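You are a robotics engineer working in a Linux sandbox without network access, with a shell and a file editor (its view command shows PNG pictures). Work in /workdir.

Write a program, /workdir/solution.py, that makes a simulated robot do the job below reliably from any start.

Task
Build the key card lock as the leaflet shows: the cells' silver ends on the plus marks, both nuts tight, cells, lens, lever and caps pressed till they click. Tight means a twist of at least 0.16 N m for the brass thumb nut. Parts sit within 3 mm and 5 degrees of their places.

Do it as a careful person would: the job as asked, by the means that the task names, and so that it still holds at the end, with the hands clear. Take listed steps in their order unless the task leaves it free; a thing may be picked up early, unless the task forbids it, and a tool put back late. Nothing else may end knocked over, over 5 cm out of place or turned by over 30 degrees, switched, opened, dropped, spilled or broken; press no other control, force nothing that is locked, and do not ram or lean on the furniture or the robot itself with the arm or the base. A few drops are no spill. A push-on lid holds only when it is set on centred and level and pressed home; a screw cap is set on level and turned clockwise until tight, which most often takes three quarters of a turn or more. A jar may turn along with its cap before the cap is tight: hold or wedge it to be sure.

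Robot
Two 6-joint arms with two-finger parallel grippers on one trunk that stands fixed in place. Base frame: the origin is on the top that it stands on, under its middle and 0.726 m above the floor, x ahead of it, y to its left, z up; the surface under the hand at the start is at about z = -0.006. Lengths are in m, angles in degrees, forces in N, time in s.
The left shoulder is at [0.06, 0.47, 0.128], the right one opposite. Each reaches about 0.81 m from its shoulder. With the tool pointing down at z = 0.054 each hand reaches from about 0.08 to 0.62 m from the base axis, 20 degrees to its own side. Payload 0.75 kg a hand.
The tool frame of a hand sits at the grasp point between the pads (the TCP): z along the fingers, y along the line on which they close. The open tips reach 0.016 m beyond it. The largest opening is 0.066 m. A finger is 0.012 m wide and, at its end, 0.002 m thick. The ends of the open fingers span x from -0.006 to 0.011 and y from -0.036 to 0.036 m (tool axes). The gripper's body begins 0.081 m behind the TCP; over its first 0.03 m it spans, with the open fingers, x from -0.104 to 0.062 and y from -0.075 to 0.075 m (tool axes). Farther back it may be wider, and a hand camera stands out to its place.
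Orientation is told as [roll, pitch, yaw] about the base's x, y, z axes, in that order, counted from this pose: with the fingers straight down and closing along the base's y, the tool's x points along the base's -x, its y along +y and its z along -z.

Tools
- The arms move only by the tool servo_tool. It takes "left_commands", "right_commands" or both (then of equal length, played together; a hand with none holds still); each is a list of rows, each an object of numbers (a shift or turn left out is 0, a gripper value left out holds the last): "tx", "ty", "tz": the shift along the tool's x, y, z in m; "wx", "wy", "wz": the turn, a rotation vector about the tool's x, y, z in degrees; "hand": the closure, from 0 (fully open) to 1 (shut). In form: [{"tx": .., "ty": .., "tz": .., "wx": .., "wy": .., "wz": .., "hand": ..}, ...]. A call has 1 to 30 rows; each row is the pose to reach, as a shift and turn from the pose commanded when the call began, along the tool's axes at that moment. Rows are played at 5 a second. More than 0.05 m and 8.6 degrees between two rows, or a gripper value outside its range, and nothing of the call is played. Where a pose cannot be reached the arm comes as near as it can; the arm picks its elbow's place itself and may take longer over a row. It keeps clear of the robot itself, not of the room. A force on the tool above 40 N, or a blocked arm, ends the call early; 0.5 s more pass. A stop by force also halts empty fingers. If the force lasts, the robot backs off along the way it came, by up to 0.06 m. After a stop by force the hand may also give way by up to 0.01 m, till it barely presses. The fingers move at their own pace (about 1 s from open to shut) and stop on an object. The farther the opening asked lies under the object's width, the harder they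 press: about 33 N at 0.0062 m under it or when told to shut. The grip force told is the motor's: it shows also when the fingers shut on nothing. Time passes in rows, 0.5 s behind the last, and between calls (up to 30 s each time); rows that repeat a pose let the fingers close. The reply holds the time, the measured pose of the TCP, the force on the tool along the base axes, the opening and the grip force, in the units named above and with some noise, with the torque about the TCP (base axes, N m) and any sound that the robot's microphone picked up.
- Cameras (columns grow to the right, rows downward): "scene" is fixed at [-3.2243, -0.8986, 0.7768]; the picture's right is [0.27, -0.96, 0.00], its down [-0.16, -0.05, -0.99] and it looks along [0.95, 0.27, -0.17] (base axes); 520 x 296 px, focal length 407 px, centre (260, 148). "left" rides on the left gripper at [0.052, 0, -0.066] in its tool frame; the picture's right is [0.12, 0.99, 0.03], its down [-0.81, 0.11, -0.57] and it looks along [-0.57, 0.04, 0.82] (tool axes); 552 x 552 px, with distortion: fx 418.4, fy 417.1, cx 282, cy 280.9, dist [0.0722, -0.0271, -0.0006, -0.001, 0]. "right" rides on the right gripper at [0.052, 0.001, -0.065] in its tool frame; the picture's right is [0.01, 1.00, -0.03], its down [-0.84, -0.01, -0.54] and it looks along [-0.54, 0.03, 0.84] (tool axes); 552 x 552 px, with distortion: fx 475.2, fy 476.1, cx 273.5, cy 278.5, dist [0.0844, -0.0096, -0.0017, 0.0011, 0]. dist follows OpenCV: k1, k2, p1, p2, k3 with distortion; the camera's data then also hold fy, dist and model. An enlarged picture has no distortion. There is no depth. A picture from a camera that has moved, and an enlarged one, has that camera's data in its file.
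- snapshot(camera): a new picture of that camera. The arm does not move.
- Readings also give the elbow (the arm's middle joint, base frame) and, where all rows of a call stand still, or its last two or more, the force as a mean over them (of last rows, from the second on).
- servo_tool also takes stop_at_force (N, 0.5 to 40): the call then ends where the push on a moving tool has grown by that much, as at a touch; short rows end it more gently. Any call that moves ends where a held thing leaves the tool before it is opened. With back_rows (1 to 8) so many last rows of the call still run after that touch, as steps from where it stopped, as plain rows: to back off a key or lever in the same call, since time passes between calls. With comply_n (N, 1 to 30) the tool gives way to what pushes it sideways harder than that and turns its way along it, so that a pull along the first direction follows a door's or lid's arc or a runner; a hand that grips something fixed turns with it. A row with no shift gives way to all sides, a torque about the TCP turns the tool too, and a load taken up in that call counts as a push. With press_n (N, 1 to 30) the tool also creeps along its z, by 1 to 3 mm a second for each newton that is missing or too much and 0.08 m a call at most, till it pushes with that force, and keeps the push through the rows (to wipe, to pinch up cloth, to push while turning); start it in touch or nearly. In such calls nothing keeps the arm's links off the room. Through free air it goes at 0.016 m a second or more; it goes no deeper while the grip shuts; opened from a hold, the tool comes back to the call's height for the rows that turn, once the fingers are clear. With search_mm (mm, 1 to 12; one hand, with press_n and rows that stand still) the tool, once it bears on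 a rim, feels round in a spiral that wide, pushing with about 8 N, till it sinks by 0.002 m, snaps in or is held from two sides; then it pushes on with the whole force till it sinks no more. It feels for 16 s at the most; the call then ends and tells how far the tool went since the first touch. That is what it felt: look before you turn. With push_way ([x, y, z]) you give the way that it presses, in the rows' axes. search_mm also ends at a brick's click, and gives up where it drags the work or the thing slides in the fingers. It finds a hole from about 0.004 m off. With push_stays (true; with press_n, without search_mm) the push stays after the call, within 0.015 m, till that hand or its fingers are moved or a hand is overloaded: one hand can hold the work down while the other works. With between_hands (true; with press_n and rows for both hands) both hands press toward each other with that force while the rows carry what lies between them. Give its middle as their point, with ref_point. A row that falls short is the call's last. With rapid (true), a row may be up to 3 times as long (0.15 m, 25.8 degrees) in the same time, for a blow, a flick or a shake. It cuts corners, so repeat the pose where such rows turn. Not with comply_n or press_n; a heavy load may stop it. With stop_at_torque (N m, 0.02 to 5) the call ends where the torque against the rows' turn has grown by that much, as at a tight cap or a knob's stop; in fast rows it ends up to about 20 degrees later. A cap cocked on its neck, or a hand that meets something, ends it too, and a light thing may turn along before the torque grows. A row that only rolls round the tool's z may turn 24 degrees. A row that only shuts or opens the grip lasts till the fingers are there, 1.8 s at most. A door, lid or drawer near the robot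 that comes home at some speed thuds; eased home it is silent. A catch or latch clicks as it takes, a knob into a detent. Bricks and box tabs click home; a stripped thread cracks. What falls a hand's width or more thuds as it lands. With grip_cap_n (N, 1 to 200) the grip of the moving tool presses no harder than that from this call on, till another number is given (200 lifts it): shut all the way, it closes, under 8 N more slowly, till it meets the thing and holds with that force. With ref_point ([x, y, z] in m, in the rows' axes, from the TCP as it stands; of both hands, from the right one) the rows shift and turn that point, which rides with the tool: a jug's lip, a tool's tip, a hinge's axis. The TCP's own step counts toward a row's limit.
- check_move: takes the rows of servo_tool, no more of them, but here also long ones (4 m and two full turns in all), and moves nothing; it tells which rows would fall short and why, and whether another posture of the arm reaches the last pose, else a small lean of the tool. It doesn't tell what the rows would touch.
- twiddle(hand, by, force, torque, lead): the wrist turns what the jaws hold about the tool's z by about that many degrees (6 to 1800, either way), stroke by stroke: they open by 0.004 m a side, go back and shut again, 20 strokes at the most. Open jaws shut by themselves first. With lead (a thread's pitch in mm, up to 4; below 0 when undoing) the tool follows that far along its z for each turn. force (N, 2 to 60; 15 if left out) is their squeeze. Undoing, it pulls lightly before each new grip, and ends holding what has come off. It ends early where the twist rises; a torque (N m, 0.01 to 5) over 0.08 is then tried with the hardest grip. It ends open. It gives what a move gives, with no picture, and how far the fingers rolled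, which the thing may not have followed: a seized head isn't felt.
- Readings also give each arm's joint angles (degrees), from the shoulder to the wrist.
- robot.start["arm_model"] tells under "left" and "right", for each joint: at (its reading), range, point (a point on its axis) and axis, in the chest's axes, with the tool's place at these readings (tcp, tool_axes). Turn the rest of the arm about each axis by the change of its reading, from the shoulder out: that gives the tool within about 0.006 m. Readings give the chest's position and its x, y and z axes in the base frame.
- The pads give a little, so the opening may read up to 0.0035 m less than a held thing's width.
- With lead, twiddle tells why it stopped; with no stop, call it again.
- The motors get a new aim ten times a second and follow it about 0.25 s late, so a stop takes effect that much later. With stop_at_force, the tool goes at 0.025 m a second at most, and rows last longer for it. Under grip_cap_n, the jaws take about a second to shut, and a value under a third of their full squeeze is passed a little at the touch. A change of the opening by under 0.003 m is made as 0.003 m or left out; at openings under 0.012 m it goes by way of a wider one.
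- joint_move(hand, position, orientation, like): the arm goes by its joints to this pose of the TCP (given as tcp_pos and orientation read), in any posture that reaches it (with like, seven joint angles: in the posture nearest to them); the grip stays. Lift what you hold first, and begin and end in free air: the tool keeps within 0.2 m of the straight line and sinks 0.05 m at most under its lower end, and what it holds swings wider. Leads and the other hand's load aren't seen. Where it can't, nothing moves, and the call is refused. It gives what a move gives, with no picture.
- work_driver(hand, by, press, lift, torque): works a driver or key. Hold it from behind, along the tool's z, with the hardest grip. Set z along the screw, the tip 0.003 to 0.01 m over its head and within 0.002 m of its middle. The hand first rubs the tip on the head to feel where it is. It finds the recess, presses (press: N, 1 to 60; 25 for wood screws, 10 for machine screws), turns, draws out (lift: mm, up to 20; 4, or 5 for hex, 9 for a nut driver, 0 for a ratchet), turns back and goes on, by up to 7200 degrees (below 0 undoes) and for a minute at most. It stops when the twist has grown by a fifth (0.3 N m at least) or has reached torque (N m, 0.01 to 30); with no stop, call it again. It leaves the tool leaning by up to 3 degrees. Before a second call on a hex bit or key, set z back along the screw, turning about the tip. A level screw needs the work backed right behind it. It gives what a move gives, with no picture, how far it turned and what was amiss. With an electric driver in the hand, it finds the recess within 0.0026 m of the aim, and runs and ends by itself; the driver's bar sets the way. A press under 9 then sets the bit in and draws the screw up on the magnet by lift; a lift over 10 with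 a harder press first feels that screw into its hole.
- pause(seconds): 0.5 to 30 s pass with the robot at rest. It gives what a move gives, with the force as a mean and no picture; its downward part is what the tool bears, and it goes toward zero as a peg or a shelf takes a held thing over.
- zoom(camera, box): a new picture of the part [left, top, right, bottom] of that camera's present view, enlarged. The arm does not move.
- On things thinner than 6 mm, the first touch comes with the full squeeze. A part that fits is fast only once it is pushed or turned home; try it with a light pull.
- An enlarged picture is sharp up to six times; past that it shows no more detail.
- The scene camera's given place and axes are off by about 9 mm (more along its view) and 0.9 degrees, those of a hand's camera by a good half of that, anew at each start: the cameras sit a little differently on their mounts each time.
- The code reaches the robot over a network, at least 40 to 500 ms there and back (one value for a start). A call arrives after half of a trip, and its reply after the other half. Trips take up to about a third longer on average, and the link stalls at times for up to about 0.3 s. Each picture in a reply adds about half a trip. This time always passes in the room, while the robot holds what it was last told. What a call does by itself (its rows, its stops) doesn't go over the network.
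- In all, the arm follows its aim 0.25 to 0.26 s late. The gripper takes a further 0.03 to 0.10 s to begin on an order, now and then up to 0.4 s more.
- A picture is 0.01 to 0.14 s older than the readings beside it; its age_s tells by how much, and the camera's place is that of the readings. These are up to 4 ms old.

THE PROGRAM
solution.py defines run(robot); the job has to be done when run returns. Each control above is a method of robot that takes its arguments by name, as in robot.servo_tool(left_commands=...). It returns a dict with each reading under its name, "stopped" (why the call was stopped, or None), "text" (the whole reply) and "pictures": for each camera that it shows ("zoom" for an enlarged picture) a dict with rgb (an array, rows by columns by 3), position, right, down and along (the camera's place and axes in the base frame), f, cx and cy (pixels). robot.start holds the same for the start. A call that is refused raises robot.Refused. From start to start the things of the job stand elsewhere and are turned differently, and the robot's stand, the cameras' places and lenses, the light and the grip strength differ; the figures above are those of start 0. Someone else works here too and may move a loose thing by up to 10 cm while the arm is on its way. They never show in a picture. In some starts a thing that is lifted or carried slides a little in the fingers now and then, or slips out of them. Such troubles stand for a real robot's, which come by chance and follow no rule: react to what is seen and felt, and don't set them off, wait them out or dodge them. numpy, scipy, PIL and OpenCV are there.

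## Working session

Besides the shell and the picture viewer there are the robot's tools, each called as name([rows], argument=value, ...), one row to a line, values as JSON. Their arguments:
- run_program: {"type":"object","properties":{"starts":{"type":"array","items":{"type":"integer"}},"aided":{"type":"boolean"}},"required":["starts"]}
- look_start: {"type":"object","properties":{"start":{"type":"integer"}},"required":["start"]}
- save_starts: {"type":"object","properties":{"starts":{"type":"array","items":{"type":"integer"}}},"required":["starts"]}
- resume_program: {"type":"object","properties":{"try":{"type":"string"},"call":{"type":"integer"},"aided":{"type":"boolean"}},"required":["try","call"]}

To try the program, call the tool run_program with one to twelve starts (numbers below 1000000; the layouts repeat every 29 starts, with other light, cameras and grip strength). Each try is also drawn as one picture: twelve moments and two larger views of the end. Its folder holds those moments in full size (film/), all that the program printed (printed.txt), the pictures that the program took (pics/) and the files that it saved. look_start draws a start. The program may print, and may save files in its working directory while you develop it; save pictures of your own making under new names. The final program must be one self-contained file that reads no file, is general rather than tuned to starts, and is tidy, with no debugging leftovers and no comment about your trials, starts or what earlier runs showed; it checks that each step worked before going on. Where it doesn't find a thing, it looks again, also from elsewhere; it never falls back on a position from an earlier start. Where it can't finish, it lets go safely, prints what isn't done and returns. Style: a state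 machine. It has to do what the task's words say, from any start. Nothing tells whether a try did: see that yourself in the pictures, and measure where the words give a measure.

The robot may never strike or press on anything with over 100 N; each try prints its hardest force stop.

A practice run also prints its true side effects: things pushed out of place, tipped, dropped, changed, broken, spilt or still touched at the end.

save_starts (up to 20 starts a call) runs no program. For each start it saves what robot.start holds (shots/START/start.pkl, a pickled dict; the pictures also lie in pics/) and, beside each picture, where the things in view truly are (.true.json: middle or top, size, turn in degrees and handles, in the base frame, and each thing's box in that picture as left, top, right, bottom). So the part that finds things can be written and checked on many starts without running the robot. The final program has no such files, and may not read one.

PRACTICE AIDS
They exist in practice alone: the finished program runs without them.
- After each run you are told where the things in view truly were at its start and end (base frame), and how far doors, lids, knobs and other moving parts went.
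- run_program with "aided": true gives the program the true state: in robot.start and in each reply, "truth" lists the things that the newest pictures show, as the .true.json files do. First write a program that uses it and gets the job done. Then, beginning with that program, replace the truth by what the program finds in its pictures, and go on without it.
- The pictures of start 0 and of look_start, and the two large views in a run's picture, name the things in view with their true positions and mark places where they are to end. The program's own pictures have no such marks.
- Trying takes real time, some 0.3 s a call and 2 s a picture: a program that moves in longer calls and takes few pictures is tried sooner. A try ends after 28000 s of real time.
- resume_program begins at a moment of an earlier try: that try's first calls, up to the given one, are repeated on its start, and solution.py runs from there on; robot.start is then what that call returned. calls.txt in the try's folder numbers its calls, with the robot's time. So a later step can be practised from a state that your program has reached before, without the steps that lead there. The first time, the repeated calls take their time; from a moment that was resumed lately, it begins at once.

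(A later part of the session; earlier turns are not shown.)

```bash
cd /workdir && cat src/50_arm.py src/55_kit.py
```

```text
# ---------------------------------------------------------------- arms

DOWN = np.diag([-1.0, 1.0, -1.0])
UPPER_ARM, FOREARM, HAND = np.array([59.55, 0.0, 300.0]), 300.0, 199.74
FLANGE = np.array([[0.0, 0.0, 1.0], [0.0, 1.0, 0.0], [-1.0, 0.0, 0.0]])
JOINT_RANGE = np.array([[-172, -100, 6, -170, 8, -171], [172, 68, 174, 170, 123, 171]]) * DEG
WIDEST = 66.0
TIP, PAD = np.array([3.5, 0.0, 14.5]), np.array([2.5, 0.0, 10.0])
COMPLIANCE = np.array([0.42, 0.17, 0.2, 0.75, 0.4, 2.0]) * DEG
SHOULDER = np.eye(6)[1]
SHORTFALLS = ("out of reach", "robot's body")


class Setback(Exception):
    """A step went otherwise than planned."""


def finger_shape(gap):
    """The outlines of both fingers in the tool's frame."""
    s = Shape()
    for k in (-1, 1):
        y = k * gap / 2
        s.line((-0.5, y, 14.45), (8.3, y, 14.45)).line((-1.85, y + 0.1 * k, 13.45), (-15.8, y + 3.95 * k, -27.55))
        s.line((9.5, y, 13.45), (14.4, y + 15.5 * k, -15.55))
    return s


def finger_hull(gap, side):
    """The corners of one finger in the tool's frame."""
    corners = np.array([(-1.5, 0, 14.5), (9.4, 0, 14.5), (-22, 5.5, -46), (13, 5.5, -46), (19.5, 33, -46), (-22, 33, -46)])
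    return (corners + (0, gap / 2, 0)) * (1, side, 1)


@functools.cache
def hand_balls(gap):
    """Balls (x, y, z, radius) in the tool's frame that fill the fingers, the gripper and its cameras."""
    balls = []
    for h in (0, 2.5, 5, 8, 12, 16, 21, 27, 34, 42, 52, 64, 78):
        for x in np.linspace(-1.5 - 0.4 * h, 9.4 + 0.2 * h, 4):
            for y in np.linspace(0, min(1.5 + 0.45 * h, 24), 2 + (h > 20)) + gap / 2:
                balls += [(x, side * y, 14.5 - h, 0.07 * h) for side in (-1, 1)]
    balls += [(x, y, -97, 21) for x in (-12, 12) for y in range(-64, 65, 16)]
    balls += [(52, 0, -70, 13), (48, 0, -95, 20), (-65, 0, -140, 24)]
    balls += [(x, y, -130, 27) for x in (-90, -108) for y in (-10, 10)]
    return np.array(balls + [(0, 0, z, 45) for z in (-135, -170, -205)])


def as_balls(points, radius=0.0):
    return np.c_[points, np.broadcast_to(radius, len(points))]


def closure(gap):
    return float(np.clip(1 - gap / WIDEST, 0, 1))


def tool_pose(point, yaw, pitch=0.0, roll=0.0):
    return pose(rot(Z * yaw) @ rot(Y * pitch) @ rot(X * roll) @ DOWN, point)


class Arm:
    """One arm: its kinematics, what it was found to be off by, and motion against its joints' friction."""

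    def __init__(self, robot, name):
        self.robot, self.name = robot, name
        self.side = 1 if name == "left" else -1
        start = robot.start
        self.shoulder = 1e3 * np.add(start["arm_model"][name]["point"][1], (0, 0, start["chest position"][2]))
        self.errors = np.zeros(17)
        self.given_mount = np.eye(4)
        self.take(start)
        self.aim = self.q
        self.sounds = ""
        self.shunned = []
        self.other = None
        picture = start["pictures"][name]
        axes = Rotation.from_matrix(np.transpose([picture[k] for k in ("right", "down", "along")])).as_matrix()
        self.given_mount = inv(self.tool) @ pose(axes, 1e3 * np.array(picture["position"]))

    # Kinematics.

    def chain(self, q):
        """The tool's pose and the joints' axes and places, by the arm's drawing."""
        R, point, axes, points = np.eye(3), self.shoulder, [], []
        links = ((Z, 0 * X), (Y, UPPER_ARM), (Y, FOREARM * X), (X, 0 * X), (Y, 0 * X), (X, HAND * X))
        for angle, (axis, link) in zip(q - (0, 0, np.pi / 2, 0, 0, 0), links):
            axes.append(R @ axis)
            points.append(point)
            R = R @ rot(axis * angle)
            point = point + R @ link
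        return pose(R @ FLANGE, point), np.array(axes), np.array(points)

    def solve(self, T):
        """The joint angles for a pose by the arm's drawing, or None beyond its reach."""
        wrist = T[:3, 3] - HAND * T[:3, 2] - self.shoulder
        far, upper = norm(wrist), norm(UPPER_ARM)
        if not 60 < far < upper + FOREARM:
            return None
        crank = np.arctan2(UPPER_ARM[0], UPPER_ARM[2])
        q0 = np.arctan2(wrist[1], wrist[0])
        q1 = (np.arctan2(norm(wrist[:2]), wrist[2]) - crank
              - np.arccos((upper ** 2 + far ** 2 - FOREARM ** 2) / (2 * upper * far)))
        q2 = np.pi + crank - np.arccos((upper ** 2 + FOREARM ** 2 - far ** 2) / (2 * upper * FOREARM))
        M = (rot(Z * q0) @ rot(Y * (q1 + q2 - np.pi / 2))).T @ T[:3, :3] @ FLANGE.T
        return np.array([q0, q1, q2, np.arctan2(M[1, 0], -M[2, 0]), np.arccos(np.clip(M[0, 0], -1, 1)),
                         np.arctan2(M[0, 1], M[0, 2])])

    def loads(self, q):
        """The torque of the arm's weight on each joint, in N m."""
        T, axes, points = self.chain(q)
        masses = ((2, 0.8, 0.3 * points[1] + 0.7 * points[2]), (3, 0.7, (points[2] + points[3]) / 2),
                  (6, 0.9, points[3] + T[:3, :3] @ (-10, 0, 90)))
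        torque = np.zeros(6)
        for joints, mass, centre in masses:
            lever = (centre - points)[:joints]
            torque[:joints] += 9.81e-3 * mass * (lever[:, 0] * axes[:joints, 1] - lever[:, 1] * axes[:joints, 0])
        return torque

    def deflection(self, q):
        """What the true joint angles exceed their readings by."""
        return DEG * (self.errors[:6] + np.r_[0, 0, 0, self.errors[15:], 0] * self.loads(q))

    def true_pose(self, q):
        return shift(*self.errors[12:15]) @ self.chain(q + self.deflection(q))[0]

    def joints_for(self, T):
        """The readings at which the tool truly has this pose, or None where it cannot."""
        q = self.solve(shift(*-self.errors[12:15]) @ T)
        if q is None:
            return None
        q = q - self.deflection(q - DEG * self.errors[:6])
        return q if np.all((JOINT_RANGE[0] < q) & (q < JOINT_RANGE[1])) else None

    @property
    def mount(self):
        return self.given_mount @ step(self.errors[6:12] * spread(1, 1, 1, 1))

    @property
    def tool(self):
        return self.true_pose(self.q)

    @property
    def camera(self):
        return self.tool @ self.mount

    def gaze(self, point, distance, yaw, pitch=0.0, roll=0.0):
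        """The tool's pose from which the camera has the point in its picture, just clear of the fingers."""
        T = tool_pose(point, yaw, pitch, roll)
        return T @ shift(*-apply(self.mount, (0, -0.12 * distance, distance)))

    def balls(self, q, gap):
        """Balls that fill the hand and the forearm at these readings."""
        T, _, points = self.chain(q + DEG * self.errors[:6])
        hand = hand_balls(round(gap))
        return np.r_[np.c_[apply(T, hand[:, :3]), hand[:, 3]], as_balls(np.linspace(points[2], points[3], 7), 40)]

    def upper_arm(self, q):
        elbow = self.chain(q)[2][2]
        return as_balls(np.linspace(self.shoulder - 0.1 * (elbow - self.shoulder), elbow, 12), np.linspace(62, 45, 12))

    def levers(self, q, point):
        """How each joint shifts and turns a point of the tool."""
        T, axes, points = self.chain(q + DEG * self.errors[:6])
        return np.c_[np.cross(axes, apply(T, point) - points), axes]

    def bearing(self, point):
        return np.arctan2(point[1] - self.shoulder[1], point[0] - self.shoulder[0])

    # Readings and commands.

    def take(self, reply):
        """Notes a reply's readings; the joint angles and the tool's pose are blended, as each is rounded."""
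        self.reply = reply
        self.gap = 1e3 * reply[f"{self.name}_finger_gap"]
        self.force = np.array(reply[f"{self.name}_ft_force"])
        q = np.delete(reply[f"{self.name}_joint angles"], 2) * DEG * (-self.side, 1, 1, -self.side, 1, -self.side)
        T, axes, points = self.chain(q)
        R = Rotation.from_euler("xyz", reply[f"{self.name}_orientation"], degrees=True).as_matrix() @ DOWN
        J = np.c_[np.cross(axes, T[:3, 3] - points) / 0.2, axes / (0.05 * DEG)].T
        miss = np.r_[(1e3 * np.array(reply[f"{self.name}_tcp_pos"]) - T[:3, 3]) / 0.2,
                     rotvec(R @ T[:3, :3].T) / (0.05 * DEG)]
        self.q = q + np.linalg.solve(J.T @ J + np.eye(6) / (0.04 * DEG) ** 2, J.T @ miss)
        return reply

    def settle(self, reply, aim, expected=None):
        """Notes the outcome of a motion, and tells whether the expected stop ended it."""
        self.take(reply)
        self.sounds += str(reply.get("heard", ""))
        stop = reply["stopped"] or next((words for words in SHORTFALLS if words in reply["text"]), None)
        self.aim = self.q if stop else aim
        if stop and not (expected and expected in stop):
            raise Setback(f"the {self.name} arm stopped: {stop}")
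        return bool(stop)

    def play(self, aims, gap=None):
        """Sends the motors through these joint angles, five a second."""
        path, last = [], self.aim
        for aim in aims:
            move = twist_of(inv(self.chain(last)[0]) @ self.chain(aim)[0])
            path += list(np.linspace(last, aim, 2 + int(max(norm(move[:3]) / 42, norm(move[3:]) / (7.5 * DEG))))[1:])
            last = aim
        for start in range(0, len(path), 30):
            back, rows = inv(self.chain(self.aim)[0]), []
            for aim in path[start:start + 30]:
                move = twist_of(back @ self.chain(aim)[0]) / spread(1e3, 1e3, 1, 1)
                rows.append(dict(zip(("tx", "ty", "tz", "wx", "wy", "wz"), move.tolist())))
                if gap is not None:
                    rows[-1]["hand"] = closure(gap)
            self.settle(self.robot.servo_tool(**{f"{self.name}_commands": rows}), aim)

    def fingers(self, gap):
        self.play([self.aim] * 3, gap)

    def roll(self, angle, pace=23.9, torque=None):
        """Turns the last joint alone to this angle, by pace degrees a row; tells whether the torque stopped it."""
        by = (angle - self.aim[5]) / DEG
        rows = [{"wz": part} for part in np.linspace(0, by, 2 + int(abs(by) / pace))[1:].tolist()]
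        stop = {"stop_at_torque": torque} if torque else {}
        reply = self.robot.servo_tool(**{f"{self.name}_commands": rows}, **stop)
        return self.settle(reply, np.r_[self.aim[:5], angle], "torque")

    def lag(self, q, way):
        """What the readings exceed the aim by, once the joints have moved in these directions (-1 to 1)."""
        load = self.loads(q)
        sag = np.array([0, 0.17, 0.1, 0.34, 0.46, 0]) * load + 0.11 * SHOULDER
        friction = np.array([0.14, 0.64 + 0.07 * abs(load[1]), 0.46, 0.1, 0.27, 0.2])
        return DEG * (sag - np.clip(way, -1, 1) * friction)

    # Motions.

    def swing(self, q):
        """Goes by the joints to these readings, which also makes the motors' aim known."""
        aim = q - self.lag(q, (q - self.q) / (0.2 * DEG))
        T = self.chain(aim)[0]
        like = np.insert(aim / DEG * (-self.side, 1, 1, -self.side, 1, -self.side), 2, 0)
        angles = Rotation.from_matrix(T[:3, :3] @ DOWN).as_euler("xyz", degrees=True)
        try:
            reply = self.robot.joint_move(hand=self.name, position=(T[:3, 3] / 1e3).tolist(),
                                          orientation=angles.tolist(), like=like.tolist())
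        except self.robot.Refused:
            self.shunned.append(q)
            raise
        self.settle(reply, aim)

    def reach(self, T):
        q = self.joints_for(T)
        if q is None:
            raise Setback(f"a pose is beyond the {self.name} arm's reach")
        return q

    def glide(self, *poses, pace=12.0, gap=None):
        """Moves the tool along straight lines through the poses, by about pace mm a row."""
        path, last = [self.q], self.tool
        for T in poses:
            move = twist_of(inv(last) @ T)
            count = 2 + int(max(norm(move[:3]), 150 * norm(move[3:])) / pace)
            path += [self.reach(last @ step(move * np.sin(a) ** 2)) for a in np.linspace(0, np.pi / 2, count + 1)[1:]]
            last = T
        ways = [(path[min(k + 1, len(path) - 1)] - path[max(k - 3, 0)]) / (0.2 * DEG) for k in range(1, len(path))]
        self.play([q - self.lag(q, way) for q, way in zip(path[1:], ways)], gap)

    def rise(self, height):
        """Lifts the tool straight up, as far as the arm reaches."""
        for part in (1, 0.75, 0.5, 0.25):
            T = shift(z=part * height) @ self.tool
            q = self.joints_for(T)
            if q is not None and q[2] > 17 * DEG:
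                return self.glide(T)

    def landing(self, point, height):
        """The readings at which a point of the tool gets to this height by the shoulder alone."""
        q = self.q
        for _ in range(2):
            q = q + SHOULDER * (height - apply(self.true_pose(q), point)[2]) / self.levers(q, point)[1, 2]
        return q

    def trim(self, T, point, tolerance=0.35, yaw_tolerance=0.5 * DEG, tries=5):
        """Sets the wrist so that the shoulder alone will bring a point of the tool to where it is at the pose T.

        The joints stick, so each one that is off is shaken into place with a fading swing."""
        goal, bias = apply(T, point), np.zeros(6)
        for _ in range(tries):
            q = self.landing(point, goal[2])
            there = self.true_pose(q)
            miss = np.r_[(goal - apply(there, point))[:2], rotvec(T @ inv(there))[2]]
            change = np.r_[0, 0, 0, np.linalg.solve(self.levers(q, point)[3:, [0, 1, 5]].T, miss)]
            off = np.abs(change) > np.r_[np.full(5, tolerance / HAND), yaw_tolerance]
            note("   trim", miss / (1, 1, DEG))
            if not off.any():
                return
            q = self.q + change * off
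            aim = q - self.lag(q, 0) + bias * off
            self.play([aim + off * k * DEG for k in (1.1, -0.9, 0.7, -0.55, 0.4, -0.2, 0)])
            bias += 0.5 * off * (q - self.q)

    def land(self, point, height, force=0.0):
        """Lowers a point of the tool by the shoulder alone, while friction keeps the other joints in place."""
        q = self.landing(point, height)
        aim = q - self.lag(q, 1) - COMPLIANCE * self.levers(q, point)[:, 2] * force / 1e3
        self.play(np.linspace(self.aim, np.where(SHOULDER, aim, self.aim), 5)[1:])

    def approach(self, T, point, exactly):
        """Brings a point of the tool down to where it is at the pose T."""
        goal = apply(T, point)
        self.glide(shift(z=0.5) @ T, pace=5)
        miss = apply(self.tool, point) - goal
        note("  glided", miss)
        if norm(miss[:2]) > (0.7 if exactly else 2.0):
            self.trim(shift(z=miss[2]) @ T, point, 0.5 if exactly else 1.0, 2 * DEG, 3)
        if apply(self.tool, point)[2] > goal[2] + 2:
            self.land(point, goal[2] + 0.5)
        note("  landed", apply(self.tool, point) - goal)

    def bear(self, T, point, force, shake=()):
        """Goes to the pose T and pushes straight down at a point of the tool, then shakes the joints by these angles."""
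        q = self.reach(T)
        torque = -self.levers(q, point)[:, 2] * force / 1e3
        aim = q + COMPLIANCE * torque - self.lag(q, (q - self.q) / (0.3 * DEG) + torque)
        self.play([*np.linspace(self.aim, aim, 4)[1:], *(aim + angles for angles in shake), aim])

    def relax(self):
        self.play(np.linspace(self.aim, self.q - self.lag(self.q, -0.4 * SHOULDER), 4)[1:])

    # The camera.

    def look(self):
        """A new picture, with the fingers and arms masked and the camera's true pose attached."""
        view = View(self.robot.snapshot(camera=self.name)["pictures"][self.name])
        view.q, view.gap = self.q, self.gap
        other = self.other
        view.limbs = np.r_[self.upper_arm(self.q), other.upper_arm(other.q), other.balls(other.q, other.gap)]
        self.register(view)
        return view

    def register(self, view, margin=5):
        view.camera = self.true_pose(view.q) @ self.mount
        view.blocked[:] = 0
        view._responses.clear()
        for side in (-1, 1):
            hull = finger_hull(view.gap, side)
            points = apply(inv(self.mount), np.linspace(hull[[0, 1, 1, 0]], hull[2:], 8).reshape(-1, 3))
            outline = cv2.convexHull(np.clip(view.project(points), -5e3, 5e3).astype(np.int32))
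            cv2.fillConvexPoly(view.blocked, outline, 1)
            cv2.polylines(view.blocked, [outline], True, 1, 2 * margin)
        for centre, radius in zip(apply(inv(view.camera), view.limbs[:, :3]), view.limbs[:, 3] + 3):
            if centre[2] > max(radius, 0.82 * norm(centre[:2])):
                cv2.circle(view.blocked, view.project(centre).astype(int).tolist(),
                           int(radius * view.focal[0] / centre[2]), 1, -1)


# ---------------------------------------------------------------- parts and seats

ALL_ROUND, ACROSS_Y, ACROSS_X = range(0, 360, 15), (0, 180), (90, 270)
LEANS = (0, 10, -10, 20, -20, 30, -30)


@dataclass(eq=False)
class Grip:
    """The tool's pose in a part's frame, the width it holds, how awkward it is, whether it serves at a seat,
    and how the part is tipped when it is stood on its foot with this grip."""
    T: np.ndarray
    width: float
    cost: float
    fits: bool
    tipped: np.ndarray = None


@dataclass(eq=False)
class Kind:
    """A kind of part. Its colour is given against the table's, and it looks the same when turned by the period."""
    name: str
    shape: Shape
    colour: tuple
    clarity: float
    grips: list
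    period: float = TURN
    rests: tuple = (np.eye(4),)
    axis: tuple = (0, 0, 1)
    patch: np.ndarray = None
    scattered: bool = True

    def yaws(self, pitch):
        """Turns about the vertical that make a difference."""
        return np.arange(0, self.period or TURN * (self.axis[2] == 0) or pitch, pitch)

    def likenesses(self):
        """The turns that leave the part as it is."""
        return [turn(np.multiply(self.axis, a)) for a in np.arange(0, TURN - 1e-6, self.period or 15 * DEG)]

    def nearest(self, T, other):
        """The likeness of the pose T that is turned most like the other pose."""
        angle = rotvec(inv(T) @ other) @ self.axis
        return T @ turn(np.multiply(self.axis, angle - wrap(angle, self.period) if self.period else angle))


@dataclass(eq=False)
class Seat:
    """Where a part belongs in the lock, how far above that it first meets the seat, and what holds it there."""
    kind: Kind
    T: np.ndarray
    depth: float
    host: "Seat" = None
    fastening: str = ""
    found: np.ndarray = None
    fastened: bool = False
    done: bool = False


def squeezed(held, grip):
    """A part's pose in the tool's frame, once the shutting fingers have pushed it to their middle."""
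    x, y, z = apply(held @ grip.T, PAD)
    return shift(y=-y) @ held


def make_kit(k):
    """The kinds of part of a kit that is k times the nominal size."""

    def grips(centre, width, yaws, leans=LEANS, rolls=(0,), pad=PAD, cost=0.0, fits=True):
        return [Grip(tool_pose(k * np.array(centre), yaw * DEG, lean * DEG, roll * DEG) @ shift(*-pad - Z * abs(lean) / 20),
                     k * width, cost, fits) for lean in leans for yaw in yaws for roll in rolls]

    def cap(name, radius, height, colour, clarity):
        return Kind(name, puck(radius, height, 1.5).circle(radius, 5.8), colour, clarity, grips(7 * Z, 2 * radius, [0]), 0,
                    patch=k * (height * Z + 6.5 * np.array([X, Y, 0 * X, -X, -Y])))

    def righting(way, yaw, height, lift):
        """A grip on the lying lever's hub, with one finger beside the bar."""
        T = tool_pose(k * height * Z, (90 - way * 65) * DEG, 60 * DEG) @ turn(Z * yaw) @ shift(*-PAD)
        return Grip(T, k * 27.8, 0, False, shift(z=lift) @ turn(-Y * way * 17 * DEG, -13.5 * way * k * X))

    bar = (0, -28, 25.4)
    on_side = [shift(z=13.9 * k) @ turn(X * 2.1 * DEG) @ turn(Y * way * np.pi / 2) @ shift(z=-18 * k) for way in (-1, 1)]
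    kinds = [
        Kind("cell", cell_shape(), (0.73, -0.51, -0.23), 0.52,
             grips(0 * Z, 13.9, ACROSS_Y) + grips(0 * Z, 50.3, ACROSS_X, [0], cost=8), 0, (shift(z=6.95 * k),), (1, 0, 0),
             k * np.linspace(-21 * X, -13 * X, 5)),
        Kind("hub", hub_shape(), (0.38, -0.71, -0.28), 0.68, grips(13 * Z, 24.8, ALL_ROUND)),
        Kind("motor", motor_shape(), (0.16, -0.13, 0.4), 0.6,
             grips((0, -9, 13), 19.7, ACROSS_X) + grips((0, -1, 12), 39.7, ACROSS_Y, cost=4)),
        Kind("board", board_shape(), (-0.46, -0.55, -0.57), 0.65, grips(9.5 * Z, 20, ALL_ROUND)),
        Kind("spring ring", ring_shape(19.9, 12.85, 10.9), (-0.16, 0.32, -0.3), 0.7, grips(7 * Z, 39.8, [0]), 0),
        Kind("coil", ring_shape(15.9, 10.35, 10.5), (0.69, -0.44, -0.58), 0.72, grips(7 * Z, 31.8, [0]), 0),
        Kind("key cylinder", Shape().tube(8.5, 0.5, 22.7).rect(-0.8, 0.8, -4.2, 4.2, 23), (0.31, -0.65, -0.23), 0.65,
             grips(16 * Z, 17, range(0, 180, 15)), np.pi),
        Kind("holder", Shape().tube(22, 0, 22), (0.36, -0.39, -0.17), 0.7, [], 0),
        Kind("spindle", spindle_shape(), (0.16, -0.12, 0.0), 0.6, grips(42 * Z, 8, [0]), np.pi / 2, (),
             scattered=False),
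        Kind("cover", cover_shape(), (0.35, -0.55, -0.15), 0.65, grips(17 * Z, 60, ACROSS_Y), scattered=False),
        Kind("nut", Shape().tube(11.8, 5, 14).tube(7, 0, 5, edges="").circle(3.15, 14), (0.4, -0.73, -0.22), 0.79,
             grips(9 * Z, 23.8, [0], [0], pad=9 * Z) + grips(9 * Z, 23.8, [0], LEANS[1:], fits=False), 0),
        Kind("lever", lever_shape(), (0.3, -0.5, -0.1), 0.6,
             grips(22 * Z, 27.8, (258, 270, 282)) + grips(22 * Z, 27.8, (78, 90, 102), cost=4)
             + grips(bar, 20, ACROSS_X, fits=False) + grips(bar, 12.8, ACROSS_X, LEANS, (90, -90), fits=False)
             + [righting(way, *how) for way in (-1, 1) for how in ((0, 5.2, 0.5), (np.pi, 3.8, 3.5))],
             rests=(np.eye(4), *on_side)),
        cap("keyhole cap", 12, 12, (0.16, -0.11, 0.09), 0.56),
        cap("lens", 21, 13, (0.18, -0.12, -1.2), 0.65),
        cap("lever cap", 14, 12, (0.47, -0.24, -0.56), 0.66),
    ]
    for kind in kinds:
        kind.shape = kind.shape.scaled(k)
    return {kind.name: kind for kind in kinds}


def make_seats(kit, k, bay_turns):
    """The seats in the leaflet's order."""

    def seat(name, x, z, depth, host=None, fastening="", y=0.0, yaw=0.0):
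        return Seat(kit[name], pose(rot(Z * yaw), k * np.array([x, y, z])), k * depth, host, fastening)

    hub, board, cover = seat("hub", HUB_X, 0, 5.9), seat("board", BOARD_X, 3.7, 5.5), seat("cover", 0, -3, 32)
    spindle = seat("spindle", HUB_X, 2, 16, hub)
    lever = seat("lever", HUB_X, 26.5, 29.5, spindle, "click")
    return [*(seat("cell", x, 9.3, 9, None, "click", y, yaw) for (x, y), yaw in zip(BAYS, bay_turns)),
            hub, seat("motor", MOTOR_X, 0, 6), board,
            seat("spring ring", HUB_X, 5.9, 12, hub), seat("coil", BOARD_X, 5.3, 13.4, board),
            seat("key cylinder", KEY_X, 0, 7.8), spindle, cover,
            seat("nut", -STUD_X, 26.5, 12, None, "thread"), seat("nut", STUD_X, 26.5, 12, None, "thread"),
            lever, seat("keyhole cap", KEY_X, 26.5, 5, cover, "click"), seat("lens", BOARD_X, 26.5, 5, cover, "click"),
            seat("lever cap", HUB_X, 60.5, 5, lever, "click")]
```

```bash
cd /workdir && cat src/60_calibration.py src/65_scene.py
```

```text
# ---------------------------------------------------------------- calibration

class Calibration:
    """Finds both arms' errors, the lock's pose and the kit's size from sightings of the lock and the fingers."""

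    ARM_MEAN = np.r_[np.zeros(15), -0.6, -0.5]
    ARM_SPREAD = np.r_[1.5, 0.6, 0.6, 3, 3, 3, 4, 4, 12, 0.6, 0.6, 0.6, 0.7, 0.7, 0.7, 0.4, 0.4]

    def __init__(self, arms, lock):
        self.arms = arms
        self.mean = np.r_[self.ARM_MEAN, self.ARM_MEAN, lock[:3, 3], yaw_of(lock), 0.97]
        self.spread = np.r_[self.ARM_SPREAD, self.ARM_SPREAD, 50, 50, 10, 0.2, 0.05]
        self.values = self.mean.copy()
        self.sightings = []
        self.use(self.values)

    def use(self, values):
        self.arms[0].errors, self.arms[1].errors = values[:17], values[17:34]
        self.lock, self.scale = pose(rot(Z * values[37]), values[34:37]), values[38]

    def add(self, arm, fit, q=None):
        """Adds a sighting of the lock's nominal shape from the joint angles q, or without them one of the fingers."""
        covariance = np.linalg.inv(fit.information / 4 + 1e-4 * np.eye(6))
        if q is not None:
            lever = adjoint(inv(fit.T))
            covariance += lever @ np.diag(spread(0.3, 0.3, 0.12, 0.12) ** 2) @ lever.T
        self.sightings.append((arm, q, fit.T, np.linalg.cholesky(np.linalg.inv(covariance)).T))
        self.refine()

    def miss(self, arm, q, seen, weight):
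        if q is None:
            return weight @ twist_of(inv(arm.mount @ seen))
        T = inv(arm.true_pose(q) @ arm.mount) @ self.lock
        T[:3, 3] /= self.scale
        return weight @ twist_of(inv(seen) @ T)

    def refine(self):
        A, b = np.eye(len(self.values)), (self.mean - self.values) / self.spread
        misses = [self.miss(*sighting) for sighting in self.sightings]
        for sighting, miss in zip(self.sightings, misses):
            J, start = np.zeros((6, len(b))), 17 * self.arms.index(sighting[0])
            for k in itertools.chain(range(start, start + 17), range(34, 39)):
                self.use(self.values + 1e-3 * self.spread * (np.arange(len(b)) == k))
                J[:, k] = 1e3 * (self.miss(*sighting) - miss)
            trust = 1 if sighting is self.sightings[-1] else 1 / (1 + miss @ miss / 40)
            A, b = A + trust * J.T @ J, b - trust * J.T @ miss
        self.values = self.values + self.spread * np.linalg.solve(A, b)
        self.use(self.values)


# ---------------------------------------------------------------- the scene

GLARE = np.array([0.15, -0.1])
PLAUSIBLE = 0.42
WORK_AREA = np.array([[-130, -680], [730, 680]])


@dataclass(eq=False)
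class Thing:
    """Something loose, with a merit and a pose for each kind that it may be."""
    T: np.ndarray
    kind: Kind = None
    guesses: dict = field(default_factory=dict)
    examined: bool = False
    perched: bool = False

    @property
    def place(self):
        return self.T[:3, 3]

    @property
    def score(self):
        return self.guesses[self.kind][0]

    @property
    def sure(self):
        others = [score for kind, (score, _) in self.guesses.items() if kind is not self.kind]
        return self.score > max(others, default=0.46) + 0.14

    @property
    def weight(self):
        return (self.score - 0.35) * np.sqrt(len(self.kind.shape.points))

    def displaces(self, other, eye):
        """Whether the other thing lies inside this one, or is doubtful and hidden behind it."""
        back, shape = inv(self.T), self.kind.shape
        core = apply(back @ other.T, other.kind.shape.core)
        return (norm(self.place - other.place) < 9 or (shape.distance(core) < 0).mean() > 0.12
                or not other.sure and shape.hides(core, apply(back, eye), 3).mean() > 0.5)


class Scene:
    """What is known of the table and of everything on it."""

    def __init__(self, lock, scale, bay_turns):
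        self.lock, self.scale = lock, scale
        self.table = lock[2, 3] + TABLE_Z * scale
        self.body = lock_shape(bay_turns).scaled(scale)
        self.kit = make_kit(scale)
        self.seats = make_seats(self.kit, scale, bay_turns)
        self.fixtures = [(stand_shape(), np.eye(4))]
        self.keep_out = keep_out_shape()
        self.cartons, self.things = [], []

    def assembly(self, without=None):
        """The lock and the parts in it, as (shape, pose) pairs."""
        return [(self.body, self.lock)] + [(seat.kind.shape, self.lock @ seat.found)
                                           for seat in self.seats if seat.found is not None and seat is not without]

    def built(self, without=None):
        """The same as one shape in the lock's frame."""
        whole = Shape()
        for shape, T in self.assembly(without):
            whole.join(shape, inv(self.lock) @ T)
        return whole

    def solids(self, without=None):
        loose = [(thing.kind.shape, thing.T) for thing in self.things if thing is not without]
        return self.fixtures + self.cartons + self.assembly() + loose

    def near(self, points, reach, without=None):
        """The solids that may lie within reach of the points, each with the points in its frame and a mask of them."""
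        for shape, T in self.solids(without):
            local, (low, high) = apply(inv(T), points), shape.bounds
            close = np.maximum(low - local, local - high).max(1) < reach
            if close.any():
                yield shape, T, local, close

    def clearance(self, balls, without=None, enough=40.0):
        """How far the balls keep from everything but the table."""
        least = enough
        for shape, _, local, close in self.near(balls[:, :3], balls[:, 3] + enough, without):
            least = min(least, (shape.distance(local[close]) - balls[close, 3]).min())
        return least

    def screens(self, view, point, reach, without=None):
        """The solids that may hide something within reach of the point."""
        return [found[:2] for found in self.near(np.linspace(point, view.camera[:3, 3], 20), reach, without)]

    # Recognising things.

    def off_colour(self, view, kind, T):
        """A penalty for a colour that neither is the kind's nor comes from glare on it."""
        a = np.linspace(0, TURN, 60)
        around = T[:3, 3] + np.c_[np.cos(a), np.sin(a), 0 * a] * np.tile([35, 50, 70], 20)[:, None]
        table = view.colours(around[view.sees(around)])
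        if len(table) < 4:
            return 0.3
        blue = table[:, 1] - table[:, 0]
        own = view.colours(apply(T, kind.shape.core if kind.patch is None else kind.patch))
        colour = np.median(own, 0) - np.median(table[blue >= np.median(blue)], 0)
        hue, seen = kind.colour[:2] - GLARE, colour[:2] - GLARE
        strength = np.clip(seen @ hue / (hue @ hue + 1e-6), 0.45, 1.25)
        brighter = colour[2] - kind.colour[2]
        blemish = 0 if kind.patch is None else own[2, 2] - own[:, 2].mean()
        misses = (norm(seen - strength * hue) / (0.06 + 0.08 * norm(hue)), brighter / (0.5 if brighter > 0 else 0.3),
                  blemish / 0.12)
        return min(0.02 * norm(misses) ** 2, 0.35)

    def merit(self, view, kind, score, T, screens):
        """How likely it is that a part is there, from its edges' score, its colour and how much of it is in sight."""
        in_sight = view.sees(apply(T, kind.shape.core), screens).mean()
        return 0.3 + (score + 0.35 - kind.clarity - self.off_colour(view, kind, T)) * in_sight ** 2

    def judge(self, view, point, kinds):
        """The merit and pose of each kind, as it would lie over this point of the table."""
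        screens, sigma, guesses = self.screens(view, point, 25), spread(5, 1.5, 0.5, 10), {}
        for kind in kinds:
            yaws = kind.yaws((8 if kind.name == "lever" else 15) * DEG)
            poses = [pose(rot(Z * yaw), (*point[:2], self.table)) @ rest for yaw in yaws for rest in kind.rests]
            reach = (10 + kind.shape.bounds[1][:2].max()) * view.focal[0] / norm(point - view.camera[:3, 3])
            found = view.find(kind.shape, poses, reach, sigma, keep=min(6, 2 * len(poses)))
            if found[0][0] < kind.clarity - 0.4:
                continue
            _, T = max(((self.merit(view, kind, score, T, screens), T) for score, T in found), key=first)
            turns = [turn(Z * yaw, T[:3, 3]) @ T for yaw in (yaws if len(kind.rests) == 1 else [0])]
            starts = [T] + sorted(turns[1:], key=lambda T: view.agreement(kind.shape, T))[-2:]
            tried = [view.track(kind.shape, T, level(T), sigma, screens) for T in starts]
            guesses[kind] = max(((self.merit(view, kind, score, T, screens), T) for score, T in tried), key=first)
        return {kind: guess for kind, guess in guesses.items() if guess[0] > PLAUSIBLE}

    def spots(self, view):
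        """Places on the table where the picture has edges of all directions that nothing known accounts for."""
        cell = 6
        pixels = np.dstack(np.meshgrid(*(np.arange(cell // 2, size, cell) for size in (view.width, view.height))))
        rays, eye = view.rays(pixels) @ view.camera[:3, :3].T, view.camera[:3, 3]
        points = eye + rays * (self.table + 6 - eye[2]) / np.minimum(rays[..., 2:], -0.05)
        free = np.all((WORK_AREA[0] < points[..., :2]) & (points[..., :2] < WORK_AREA[1]), -1)
        free &= norm(points - eye, axis=-1) < min(520, 2.1 * (eye[2] - self.table))
        free[free] = view.sees(points[free] - 5 * Z, self.solids(), grow=5)
        energy = view.tensor[..., :1] + view.tensor[..., 2:]
        sharp = cv2.resize(view.tensor * energy / (energy ** 2 + (3 * view.faint) ** 4), free.shape[::-1],
                           interpolation=cv2.INTER_AREA) * free[..., None]
        blur = 8 * view.focal[0] / (eye[2] - self.table) / cell
        xx, xy, yy = np.moveaxis(cv2.GaussianBlur(sharp, (0, 0), blur), -1, 0)
        corner = blur * (xx + yy - np.hypot(xx - yy, 2 * xy))
        peak = (corner == cv2.dilate(corner, np.ones((int(3 * blur) | 1,) * 2))) & (corner > 0.03) & free
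        return points[peak][np.argsort(-corner[peak])][:14]

    def wanted(self):
        """The kinds of the things that should lie on the table, each as often as it is there."""
        return [seat.kind for seat in self.seats if seat.found is None] + [self.kit["holder"]]

    def scan(self, view, focus=None):
        """Brings the loose things up to date with a picture; the thing in focus is judged afresh."""
        kinds = [kind for kind in dict.fromkeys(self.wanted()) if kind.scattered]
        for thing in list(self.things):
            if thing.kind.scattered and thing in self.things:
                self.revisit(view, thing, kinds, thing is focus)
        for point in self.spots(view):
            if view.sees(point[None], self.solids(), grow=6)[0] and (guesses := self.judge(view, point, kinds)):
                self.add(view, Thing(shift(*point), None, guesses))
        self.name_things()
        self.find_spindle(view)

    def revisit(self, view, thing, kinds, afresh):
        """Judges a thing again if it is doubtful, and forgets it if it is gone."""
        if not afresh:
            shape, screens = thing.kind.shape, self.screens(view, thing.place, 40, thing)
            if (norm(thing.place - view.camera[:3, 3]) > 480 or not view.sees(apply(thing.T, shape.corners)).all()
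                    or view.sees(apply(thing.T, shape.core), screens).mean() < 0.95):
                return
            score, _ = view.track(shape, thing.T, level(thing.T), spread(3, 1, 0.5, 5), screens, 8)
            afresh = score < thing.kind.clarity - 0.3
            if thing.sure and not afresh:
                return
        self.things.remove(thing)
        guesses = self.judge(view, self.anchor(thing), kinds)
        if afresh or max(map(first, guesses.values()), default=0) > thing.score:
            thing.guesses = guesses
        if thing.guesses:
            self.add(view, thing)

    @staticmethod
    def anchor(thing):
        return apply(thing.T, 18 * Z * (thing.kind.name == "lever"))

    def add(self, view, thing):
        """Notes a thing, unless a likelier one takes up its room."""
        thing.kind = max(thing.guesses, key=lambda kind: thing.guesses[kind][0])
        thing.T = thing.guesses[thing.kind][1]
        rivals = [other for other in self.things if other.kind.scattered and thing.displaces(other, view.camera[:3, 3])]
        if all(thing.weight > other.weight for other in rivals):
            self.things = [other for other in self.things if other not in rivals] + [thing]

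    def name_things(self):
        """Shares the wanted kinds out among the things, so that they fit best."""
        wanted = self.wanted()
        gain = np.array([[thing.guesses[kind][0] - PLAUSIBLE if kind in thing.guesses else 0 for kind in wanted]
                         for thing in self.things]).reshape(-1, len(wanted))
        for row, column in zip(*linear_sum_assignment(gain, maximize=True)):
            if gain[row, column] > 0:
                thing = self.things[row]
                thing.kind, thing.T = wanted[column], thing.guesses[wanted[column]][1]

    def named(self, name):
        return sorted((thing for thing in self.things if thing.kind.name == name), key=lambda thing: -thing.score)

    def put(self, kind, score, T):
        """Notes where the only thing of its kind is."""
        thing = next(iter(self.named(kind.name)), None)
        if thing is None:
            self.things.append(thing := Thing(T, kind))
        thing.T, thing.guesses = T, {kind: (score, T)}

    def find_spindle(self, view):
        """Looks for the spindle in its holder; once it is known, only from close by."""
        kind, farthest = self.kit["spindle"], 250 if self.named("spindle") else 600
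        for holder in self.named("holder")[:kind in self.wanted()]:
            T = shift(*holder.place + 4 * self.scale * Z)
            if view.sees(apply(T, kind.shape.corners)).all() and norm(holder.place - view.camera[:3, 3]) < farthest:
                screens, sigma = [(holder.kind.shape, holder.T)], spread(0.7, 1, 1.5, 10)
                tried = [view.track(kind.shape, T @ turn(Z * a * DEG), T, sigma, screens) for a in range(0, 90, 15)]
                score, T = max(tried, key=first)
                if score > 0.3:
                    self.put(kind, score + 0.1, T)

    def find_cover(self, views, near, reach):
        """Looks for the cover within reach pixels of a pose, lying either way round."""
        kind, screens, found = self.kit["cover"], self.assembly()[:1], []
        poses = [pose(rot(Z * (yaw_of(near) + a * DEG)), (*near[:2, 3], self.table)) for a in range(-39, 40, 3)]
        for view in views:
            for _, rough in view.find(kind.shape, poses, reach, spread(20, 2, 0.5, 5), cell=8, keep=5):
                for T in (rough, rough @ turn(Z * np.pi)):
                    score, T = view.track(kind.shape, T, T, spread(3, 1, 0.4, 2), screens)
                    found.append((self.merit(view, kind, score, T, screens), T))
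        score, T = max(found, key=first)
        note("cover", np.array(sorted(map(first, found))))
        if score > PLAUSIBLE:
            self.put(kind, score, T)

    def find_leaflet(self, views):
        """Notes the leaflet, which stands behind the lock, at the size and pose that the views agree on best."""
        poses = [self.lock @ pose(rot(Z * a * DEG), (0, 225, TABLE_Z * self.scale + 3)) for a in range(-27, 28, 3)]
        points, found = apply(poses[9], leaflet_shape().points), []
        views = sorted(views, key=lambda view: -view.sees(points).sum())[:6]
        for view in views[:3]:
            rough = [view.find(leaflet_shape().scaled(size), poses, 130, spread(30, 3, 1, 5), cell=8, keep=2)[0]
                     for size in (0.98, 1.03, 1.08)]
            T = max(rough, key=first)[1]
            T = pose(rot(Z * yaw_of(T)), (*T[:2, 3], poses[0][2, 3]))
            for size in np.arange(0.94, 1.13, 0.015):
                shape = leaflet_shape().scaled(size)
                _, fitted = view.find(shape, [T], 24, spread(15, 0.5, 0.3, 3), keep=1)[0]
                found.append((np.mean([other.agreement(shape, fitted) for other in views[:4]]), shape, fitted))
        note("leaflet", max(found, key=first)[0], max(found, key=first)[2][:3, 3])
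        self.fixtures[1:] = [max(found, key=first)[1:]]

    def find_cartons(self, views):
        """Boxes round the wide places that look brown, in all views, both on the table and at a carton's height."""
        cell, top = 4, self.table + 58
        x, y = (np.arange(low, high + 60, cell) for low, high in (WORK_AREA + [[280, -60], [0, 0]]).T)
        mask = np.ones((len(y), len(x)), np.uint8)
        for z in (self.table + 4, top):
            points = np.stack(np.meshgrid(x, y, [z]), -1).reshape(-1, 3)
            seen, brown = np.zeros((2, len(points)))
            for view in views:
                shown = view.sees(points, self.fixtures)
                red, blue, bright = view.colours(points[shown]).T
                seen[shown] += 1
                brown[shown] += red - blue > (np.where(bright > 5.2, 0.2, 0.38) if z == top else 0.03)
            mask &= (brown > (0.7 if z == top else 0.55) * seen - (z < top) * 0.1).reshape(mask.shape)
        mask = cv2.morphologyEx(mask, cv2.MORPH_CLOSE, np.ones((3, 3)))
        mask = cv2.morphologyEx(mask, cv2.MORPH_OPEN, cv2.getStructuringElement(cv2.MORPH_ELLIPSE, (19, 19)))
        self.cartons = []
        for outline in cv2.findContours(mask, cv2.RETR_EXTERNAL, cv2.CHAIN_APPROX_SIMPLE)[0]:
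            (u, v), sides, angle = cv2.minAreaRect(outline)
            a, b = np.array(sides) * cell / 2 + 2
            self.cartons.append((Shape().box(-a, a, -b, b, -58, 8),
                                 pose(rot(Z * angle * DEG), (x[0] + cell * u, y[0] + cell * v, top))))
```

```bash
cd /workdir && cat src/70_plan.py; cat dev/harness.py dev/patches.py dev/ed.py
```

```text
# ---------------------------------------------------------------- planning

HOVER = 55.0
WALLS = np.array([720.0, 650.0])


@dataclass
class Hold:
    """How a grip is taken at one place: what it costs, the part's pose, and how far the fingers open there."""
    cost: float = np.inf
    T: np.ndarray = None
    gap: float = 0.0


@dataclass
class Move:
    """One carry of a thing, either to its seat or to another place on the table."""
    cost: float = np.inf
    arm: Arm = None
    grip: Grip = None
    source: Hold = None
    target: Hold = None
    thing: Thing = None
    seat: Seat = None


def excess(value, limit, scale):
    return (max(value - limit, 0) / scale) ** 2


def posture_cost(arm, T):
    """How awkward a pose of the tool is for the arm."""
    q = arm.solve(T)
    if q is None:
        return np.inf
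    q = q - DEG * arm.errors[:6]
    if np.any(q < JOINT_RANGE[0] + 4 * DEG) or np.any(q > JOINT_RANGE[1] - 4 * DEG):
        return np.inf
    _, _, elbow, twist, wrist, roll = np.abs(q) / DEG
    shunned = sum(25 * np.exp(-excess(norm(q - other), 0, 15 * DEG)) for other in arm.shunned)
    return (excess(45, elbow, 10) + excess(elbow, 150, 8) + excess(twist, 60, 20) + excess(35, wrist, 8)
            + excess(roll, 152, 6) + shunned)


def room_cost(scene, balls, without=None):
    """How cramped a place is for the arm that these balls fill."""
    balls = balls + np.outer(balls[:, 3] > 10, (0, 0, 0, 6))
    above = (balls[:, 2] - balls[:, 3]).min() - scene.table
    overhang = (balls[:, :2] + balls[:, 3:] - WALLS).max()
    own_room = (scene.keep_out.distance(balls[:, :3]) - balls[:, 3]).min()
    return (excess(5, scene.clearance(balls, without, 5), 2) + excess(0, above, 1) + excess(overhang, 0, 25)
            + excess(8, own_room, 5))


class Station:
    """A thing at one pose, and the best way to take each grip on it there."""

    def __init__(self, scene, thing, T, seat=None):
        self.scene, self.thing, self.seat = scene, thing, seat
        self.poses = [T @ likeness for likeness in thing.kind.likenesses()]
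        self.postures, self.hold = functools.cache(self.postures), functools.cache(self.hold)

    def tips(self, grip):
        return grip.tipped is not None and self.poses[0][2, 2] > 0.9

    def postures(self, arm, grip):
        found, height = [(np.inf, None)], self.seat.depth + 30 if self.seat else HOVER
        for T in self.poses:
            T = T @ grip.tipped if self.tips(grip) else T
            tool = T @ grip.T
            lean = np.pi - tilt_of(tool)
            if lean < 58 * DEG and (grip.fits or not self.seat):
                found.append(((lean / (10 * DEG)) ** 1.5 + 8 * abs(tool[2, 1]) + posture_cost(arm, tool)
                              + 0.3 * posture_cost(arm, shift(z=height) @ tool), T))
        return sorted(found, key=first)

    def room(self, arm, grip, T):
        """The best opening of the fingers for a grip at one pose."""
        q, best = arm.joints_for(T @ grip.T), Hold()
        for side, cost in ((3.5, 0), (2, 1)) if self.seat else ((7, 0), (4.5, 1.5), (2.5, 5)):
            if q is not None and cost < best.cost:
                gap = min(grip.width + 2 * side, WIDEST)
                cost += room_cost(self.scene, arm.balls(q, gap), self.thing)
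                best = Hold(cost, T, gap) if cost < best.cost else best
        eye = (shift(z=HOVER) @ T @ grip.T @ arm.mount)[:3, 3]
        sight = as_balls(np.linspace(apply(T @ grip.T, PAD), eye, 12)[1:])
        best.cost += 6 * (self.scene.clearance(sight, self.thing, 2) < 2)
        return best

    def hold(self, arm, grip):
        best = Hold()
        for cost, T in self.postures(arm, grip):
            if cost < best.cost:
                hold = self.room(arm, grip, T)
                hold.cost += cost
                best = min(best, hold, key=price)
        return best


def best_move(arms, source, target, bound=np.inf):
    """The cheapest way from one station to another, if there is one below the bound."""
    best = Move(bound)
    for grip, arm in itertools.product(source.thing.kind.grips, arms):
        if (not source.tips(grip) and grip.cost + source.postures(arm, grip)[0][0] < best.cost
                and grip.cost + source.postures(arm, grip)[0][0] + target.postures(arm, grip)[0][0] < best.cost):
            holds = source.hold(arm, grip), target.hold(arm, grip)
            cost = grip.cost + holds[0].cost + holds[1].cost
            best = min(best, Move(cost, arm, grip, *holds, source.thing, target.seat), key=price)
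    return best if best.arm else Move()


def free_places(scene, arms, thing, rest):
    """Stations on the table where the thing could be put down with room all round, and that an arm reaches well."""
    grid = np.array([(x, y, scene.table + 12) for x in range(70, 481, 20) for y in range(-440, 441, 20)])
    room = np.full(len(grid), 110.0)
    for shape, _, local, close in scene.near(grid, 110, thing):
        room[close] = np.minimum(room[close], shape.distance(local[close]))
    room = np.minimum(room, scene.keep_out.distance(grid))
    left, right = (np.abs(norm(grid[:, :2] - arm.shoulder[:2], axis=1) - 350) for arm in arms)
    for far in (np.maximum(left, right), *((left, right) if thing.place[1] > 0 else (right, left))):
        worth = room - np.square(np.maximum(far - 100, 0) / 14)
        for _ in range(2):
            point = grid[np.argmax(worth)]
            worth[norm(grid - point, axis=1) < 90] = -np.inf
            for yaw in thing.kind.yaws(45 * DEG):
                T = pose(rot(Z * yaw), (*point[:2], scene.table)) @ rest
                if scene.clearance(as_balls(apply(T, thing.kind.shape.core)), thing) > 15:
                    yield Station(scene, thing, T)


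def plan_move(scene, arms, thing, seat, detour_cost):
    """The next carry that gets the thing to its seat: straight there, or first to a place for another grip."""

    def via(source, layers, bound):
        if not layers:
            return best_move(arms, source, target, bound)
        best = Move()
        for stop in layers[0]:
            move = best_move(arms, source, stop, bound - detour_cost * len(layers))
            if move.arm:
                move.cost += detour_cost + via(stop, layers[1:], bound - move.cost - detour_cost).cost
                best = min(best, move, key=price)
                bound = min(bound, best.cost - 1.5)
        return best

    kind, layers = thing.kind, []
    start, target = Station(scene, thing, thing.T), Station(scene, thing, scene.lock @ seat.T, seat)
    chosen = via(start, layers, np.inf)
    for rest in kind.rests:
        if chosen.cost > detour_cost * (len(layers) + 1) and (not layers or rest[2, :3] @ thing.T[2, :3] > 0.9):
            layers.insert(0, list(free_places(scene, arms, thing, rest)))
            chosen = min(chosen, via(start, layers, chosen.cost), key=price)
    return chosen


def raised(arm, q, height):
    """Readings that put the tool higher up, and nearer to the shoulder where it must be."""
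    T = arm.true_pose(q)
    inward = unit((arm.shoulder - T[:3, 3]) * (1, 1, 0))
    for pull in (0, 40, -40, 90, -90, 160):
        there = shift(*pull * inward + height * Z) @ T
        if posture_cost(arm, there) < 12 and (found := arm.joints_for(there)) is not None:
            return found
    return tucked(q)


def tucked(q):
    """Readings with the hand drawn in high above the table, on the same side and with the same roll."""
    return np.r_[q[0], np.array([-20, 105, 0, 95]) * DEG, q[5]]


def plan_route(scene, arm, q, load):
    """Readings to pass on the way to q, such that the arm and its load (points of the tool) keep clear of things."""

    def clearance(q):
        balls = np.r_[arm.balls(q, arm.gap), as_balls(apply(arm.true_pose(q), load))]
        overhang = (balls[:, :2] + balls[:, 3:] - WALLS).max()
        return min(scene.clearance(balls, None, 25), (balls[:, 2] - balls[:, 3]).min() - scene.table, 20 - overhang / 3)

    def length(a, b):
        return norm((b - a) * (500, 500, 400, 250, 250, 180))

    def routes():
        yield []
        for height in (50, 110, 190):
            ends = [raised(arm, end, height) for end in (arm.q, q)]
            yield from (ends[:1], ends[1:], ends)
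            yield [ends[0], tucked(arm.q), tucked(q), ends[1]]

    start, end, best = clearance(arm.q), clearance(q), (-np.inf, [])
    for route in routes():
        stops = [arm.q, *route, q]
        path = np.vstack([np.linspace(a, b, 3 + int(length(a, b) / 25))[1:] for a, b in itertools.pairwise(stops)])
        spare = np.inf
        for k, here in enumerate(path):
            spare = min(spare, clearance(here) - min(18, start - 2 + 2 * k, end - 2 + 2 * (len(path) - k - 2)))
            if spare < best[0]:
                break
        best = max(best, (spare, stops), key=first)
        if spare > 0:
            break
    note("   route", len(best[1]) - 2, best[0])
    return [here for a, b in itertools.pairwise(best[1]) for here in np.linspace(a, b, 2 + int(abs(b[0] - a[0]) / 1.3))[1:]]


import sys,os,time,pickle,re,traceback
import lib
from lib import *
class Rec:
    def __init__(s,robot): s.r=robot; s.start=robot.start; s.Refused=robot.Refused; s.n=0; s.clock=0; s.f=open('rec.pkl','wb'); s.truth=None
    def __getstate__(s): return {}
    def __setstate__(s,d): pass
    def __getattr__(s,name):
        if name.startswith('_'): raise AttributeError(name)
        def call(**k):
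            s.n+=1
            try: r=getattr(s.r,name)(**k)
            except s.Refused as e: pickle.dump((s.n,name,k,str(e)),s.f); raise
            s.clock=r.get('clock',s.clock); d={a:b for a,b in r.items() if a!='pictures'}
            if name=='snapshot':
                d['pictures']={c:{**p,'rgb':cv2.imencode('.png',np.asarray(p['rgb'],np.uint8),[cv2.IMWRITE_PNG_COMPRESSION,1])[1]} for c,p in r['pictures'].items()}; s.truth=r.get('truth')
                lib.note('  #',s.n)
            for m in re.findall(r'[^.\n]*(?:[Ss]ound|hear|click|thud|crack)[^\n]*',r.get('text','')): lib.note('  SOUND',m[:200])
            pickle.dump((s.n,name,k,d),s.f); s.f.flush(); return r
        return call
def start(robot,stop=None,resume=None,patch=None):
    cv2.setNumThreads(1); rec=Rec(robot); out=open('log.txt','w'); os.makedirs('st',exist_ok=True); t0=time.time(); tf=open('tracks.pkl','wb')
    def fmt(a):
        if isinstance(a,Move): return f'{a.arm.name} cost {a.cost:.0f} ({a.source.cost:.0f},{a.target.cost:.0f}) gaps {a.source.gap:.0f},{a.target.gap:.0f} from {a.source.T[:2,3].round()} to {"seat" if a.seat else a.target.T[:2,3].round()} lean {180-tilt_of(a.source.T@a.grip.T)/DEG:.0f}' if a.arm else 'none'
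        return f'{a:.2f}' if isinstance(a,(float,np.floating)) else re.sub(r'\s+',' ',str(a)).replace('[ ','[') if isinstance(a,np.ndarray) else str(a)
    def note(*a):
        if isinstance(a[0],State):
            pickle.dump((a[0],a[1]),open(f'st/{rec.n}.pkl','wb')) if not a[1].views else None
            print(a[0].name,a[1].seat.kind.name if a[1].seat else '',f'@{rec.n} t={rec.clock:.0f}',file=out,flush=True)
            if stop and stop(a[0],a[1]): raise StopIteration
        else: print(*map(fmt,a),file=out,flush=True)
    lib.note=note; track=View.track
    def tr(v,shape,T,frame,sigma,screens=(),reach=0):
        sc,R=track(v,shape,T,frame,sigma,screens,reach); M=inv(v.camera)@R
        if sys._getframe(1).f_code.co_name not in('judge','revisit'): pickle.dump((rec.n,sys._getframe(1).f_code.co_name,sc,v.project(apply(M,v.edges(shape,M,v.local(screens))[1])).astype(np.float16)),tf); tf.flush()
        return sc,R
    View.track=tr
    if resume:
        state,job=pickle.load(open(resume,'rb')); job.robot=rec
        for a in job.arms: a.robot=rec
    else: state,job=State.FIND_LOCK,Job(rec)
    if patch: state=patch(job,state) or state
    try: job.run(state)
    except StopIteration: pass
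    except Exception: traceback.print_exc(file=out); print(traceback.format_exc()[-300:])
    print(f'sim {rec.clock:.0f} real {time.time()-t0:.0f} cpu {time.process_time():.0f}'); out.flush()
from lib import *
def rekit(job,state=None):
    sc=job.scene; kit=make_kit(sc.scale)
    for n,k in kit.items(): sc.kit[n].__dict__=k.__dict__
    for a,b in zip(sc.seats,make_seats(sc.kit,sc.scale,[yaw_of(s.T) for s in sc.seats[:4]])): a.T,a.depth=b.T,b.depth
def edit(name,*pairs):
    import glob
    p=glob.glob(f'/workdir/src/*{name}*.py')[0]; s=open(p).read()
    for pair in pairs:
        if len(pair)==3:
            a,b,new=pair; assert s.count(a)==1,(s.count(a),a); i=s.index(a); j=s.index(b,i) if b else len(s); s=s[:i]+new+s[j:]
        else:
            old,new=pair; assert s.count(old)==1,(s.count(old),old); s=s.replace(old,new)
    open(p,'w').write(s)
```

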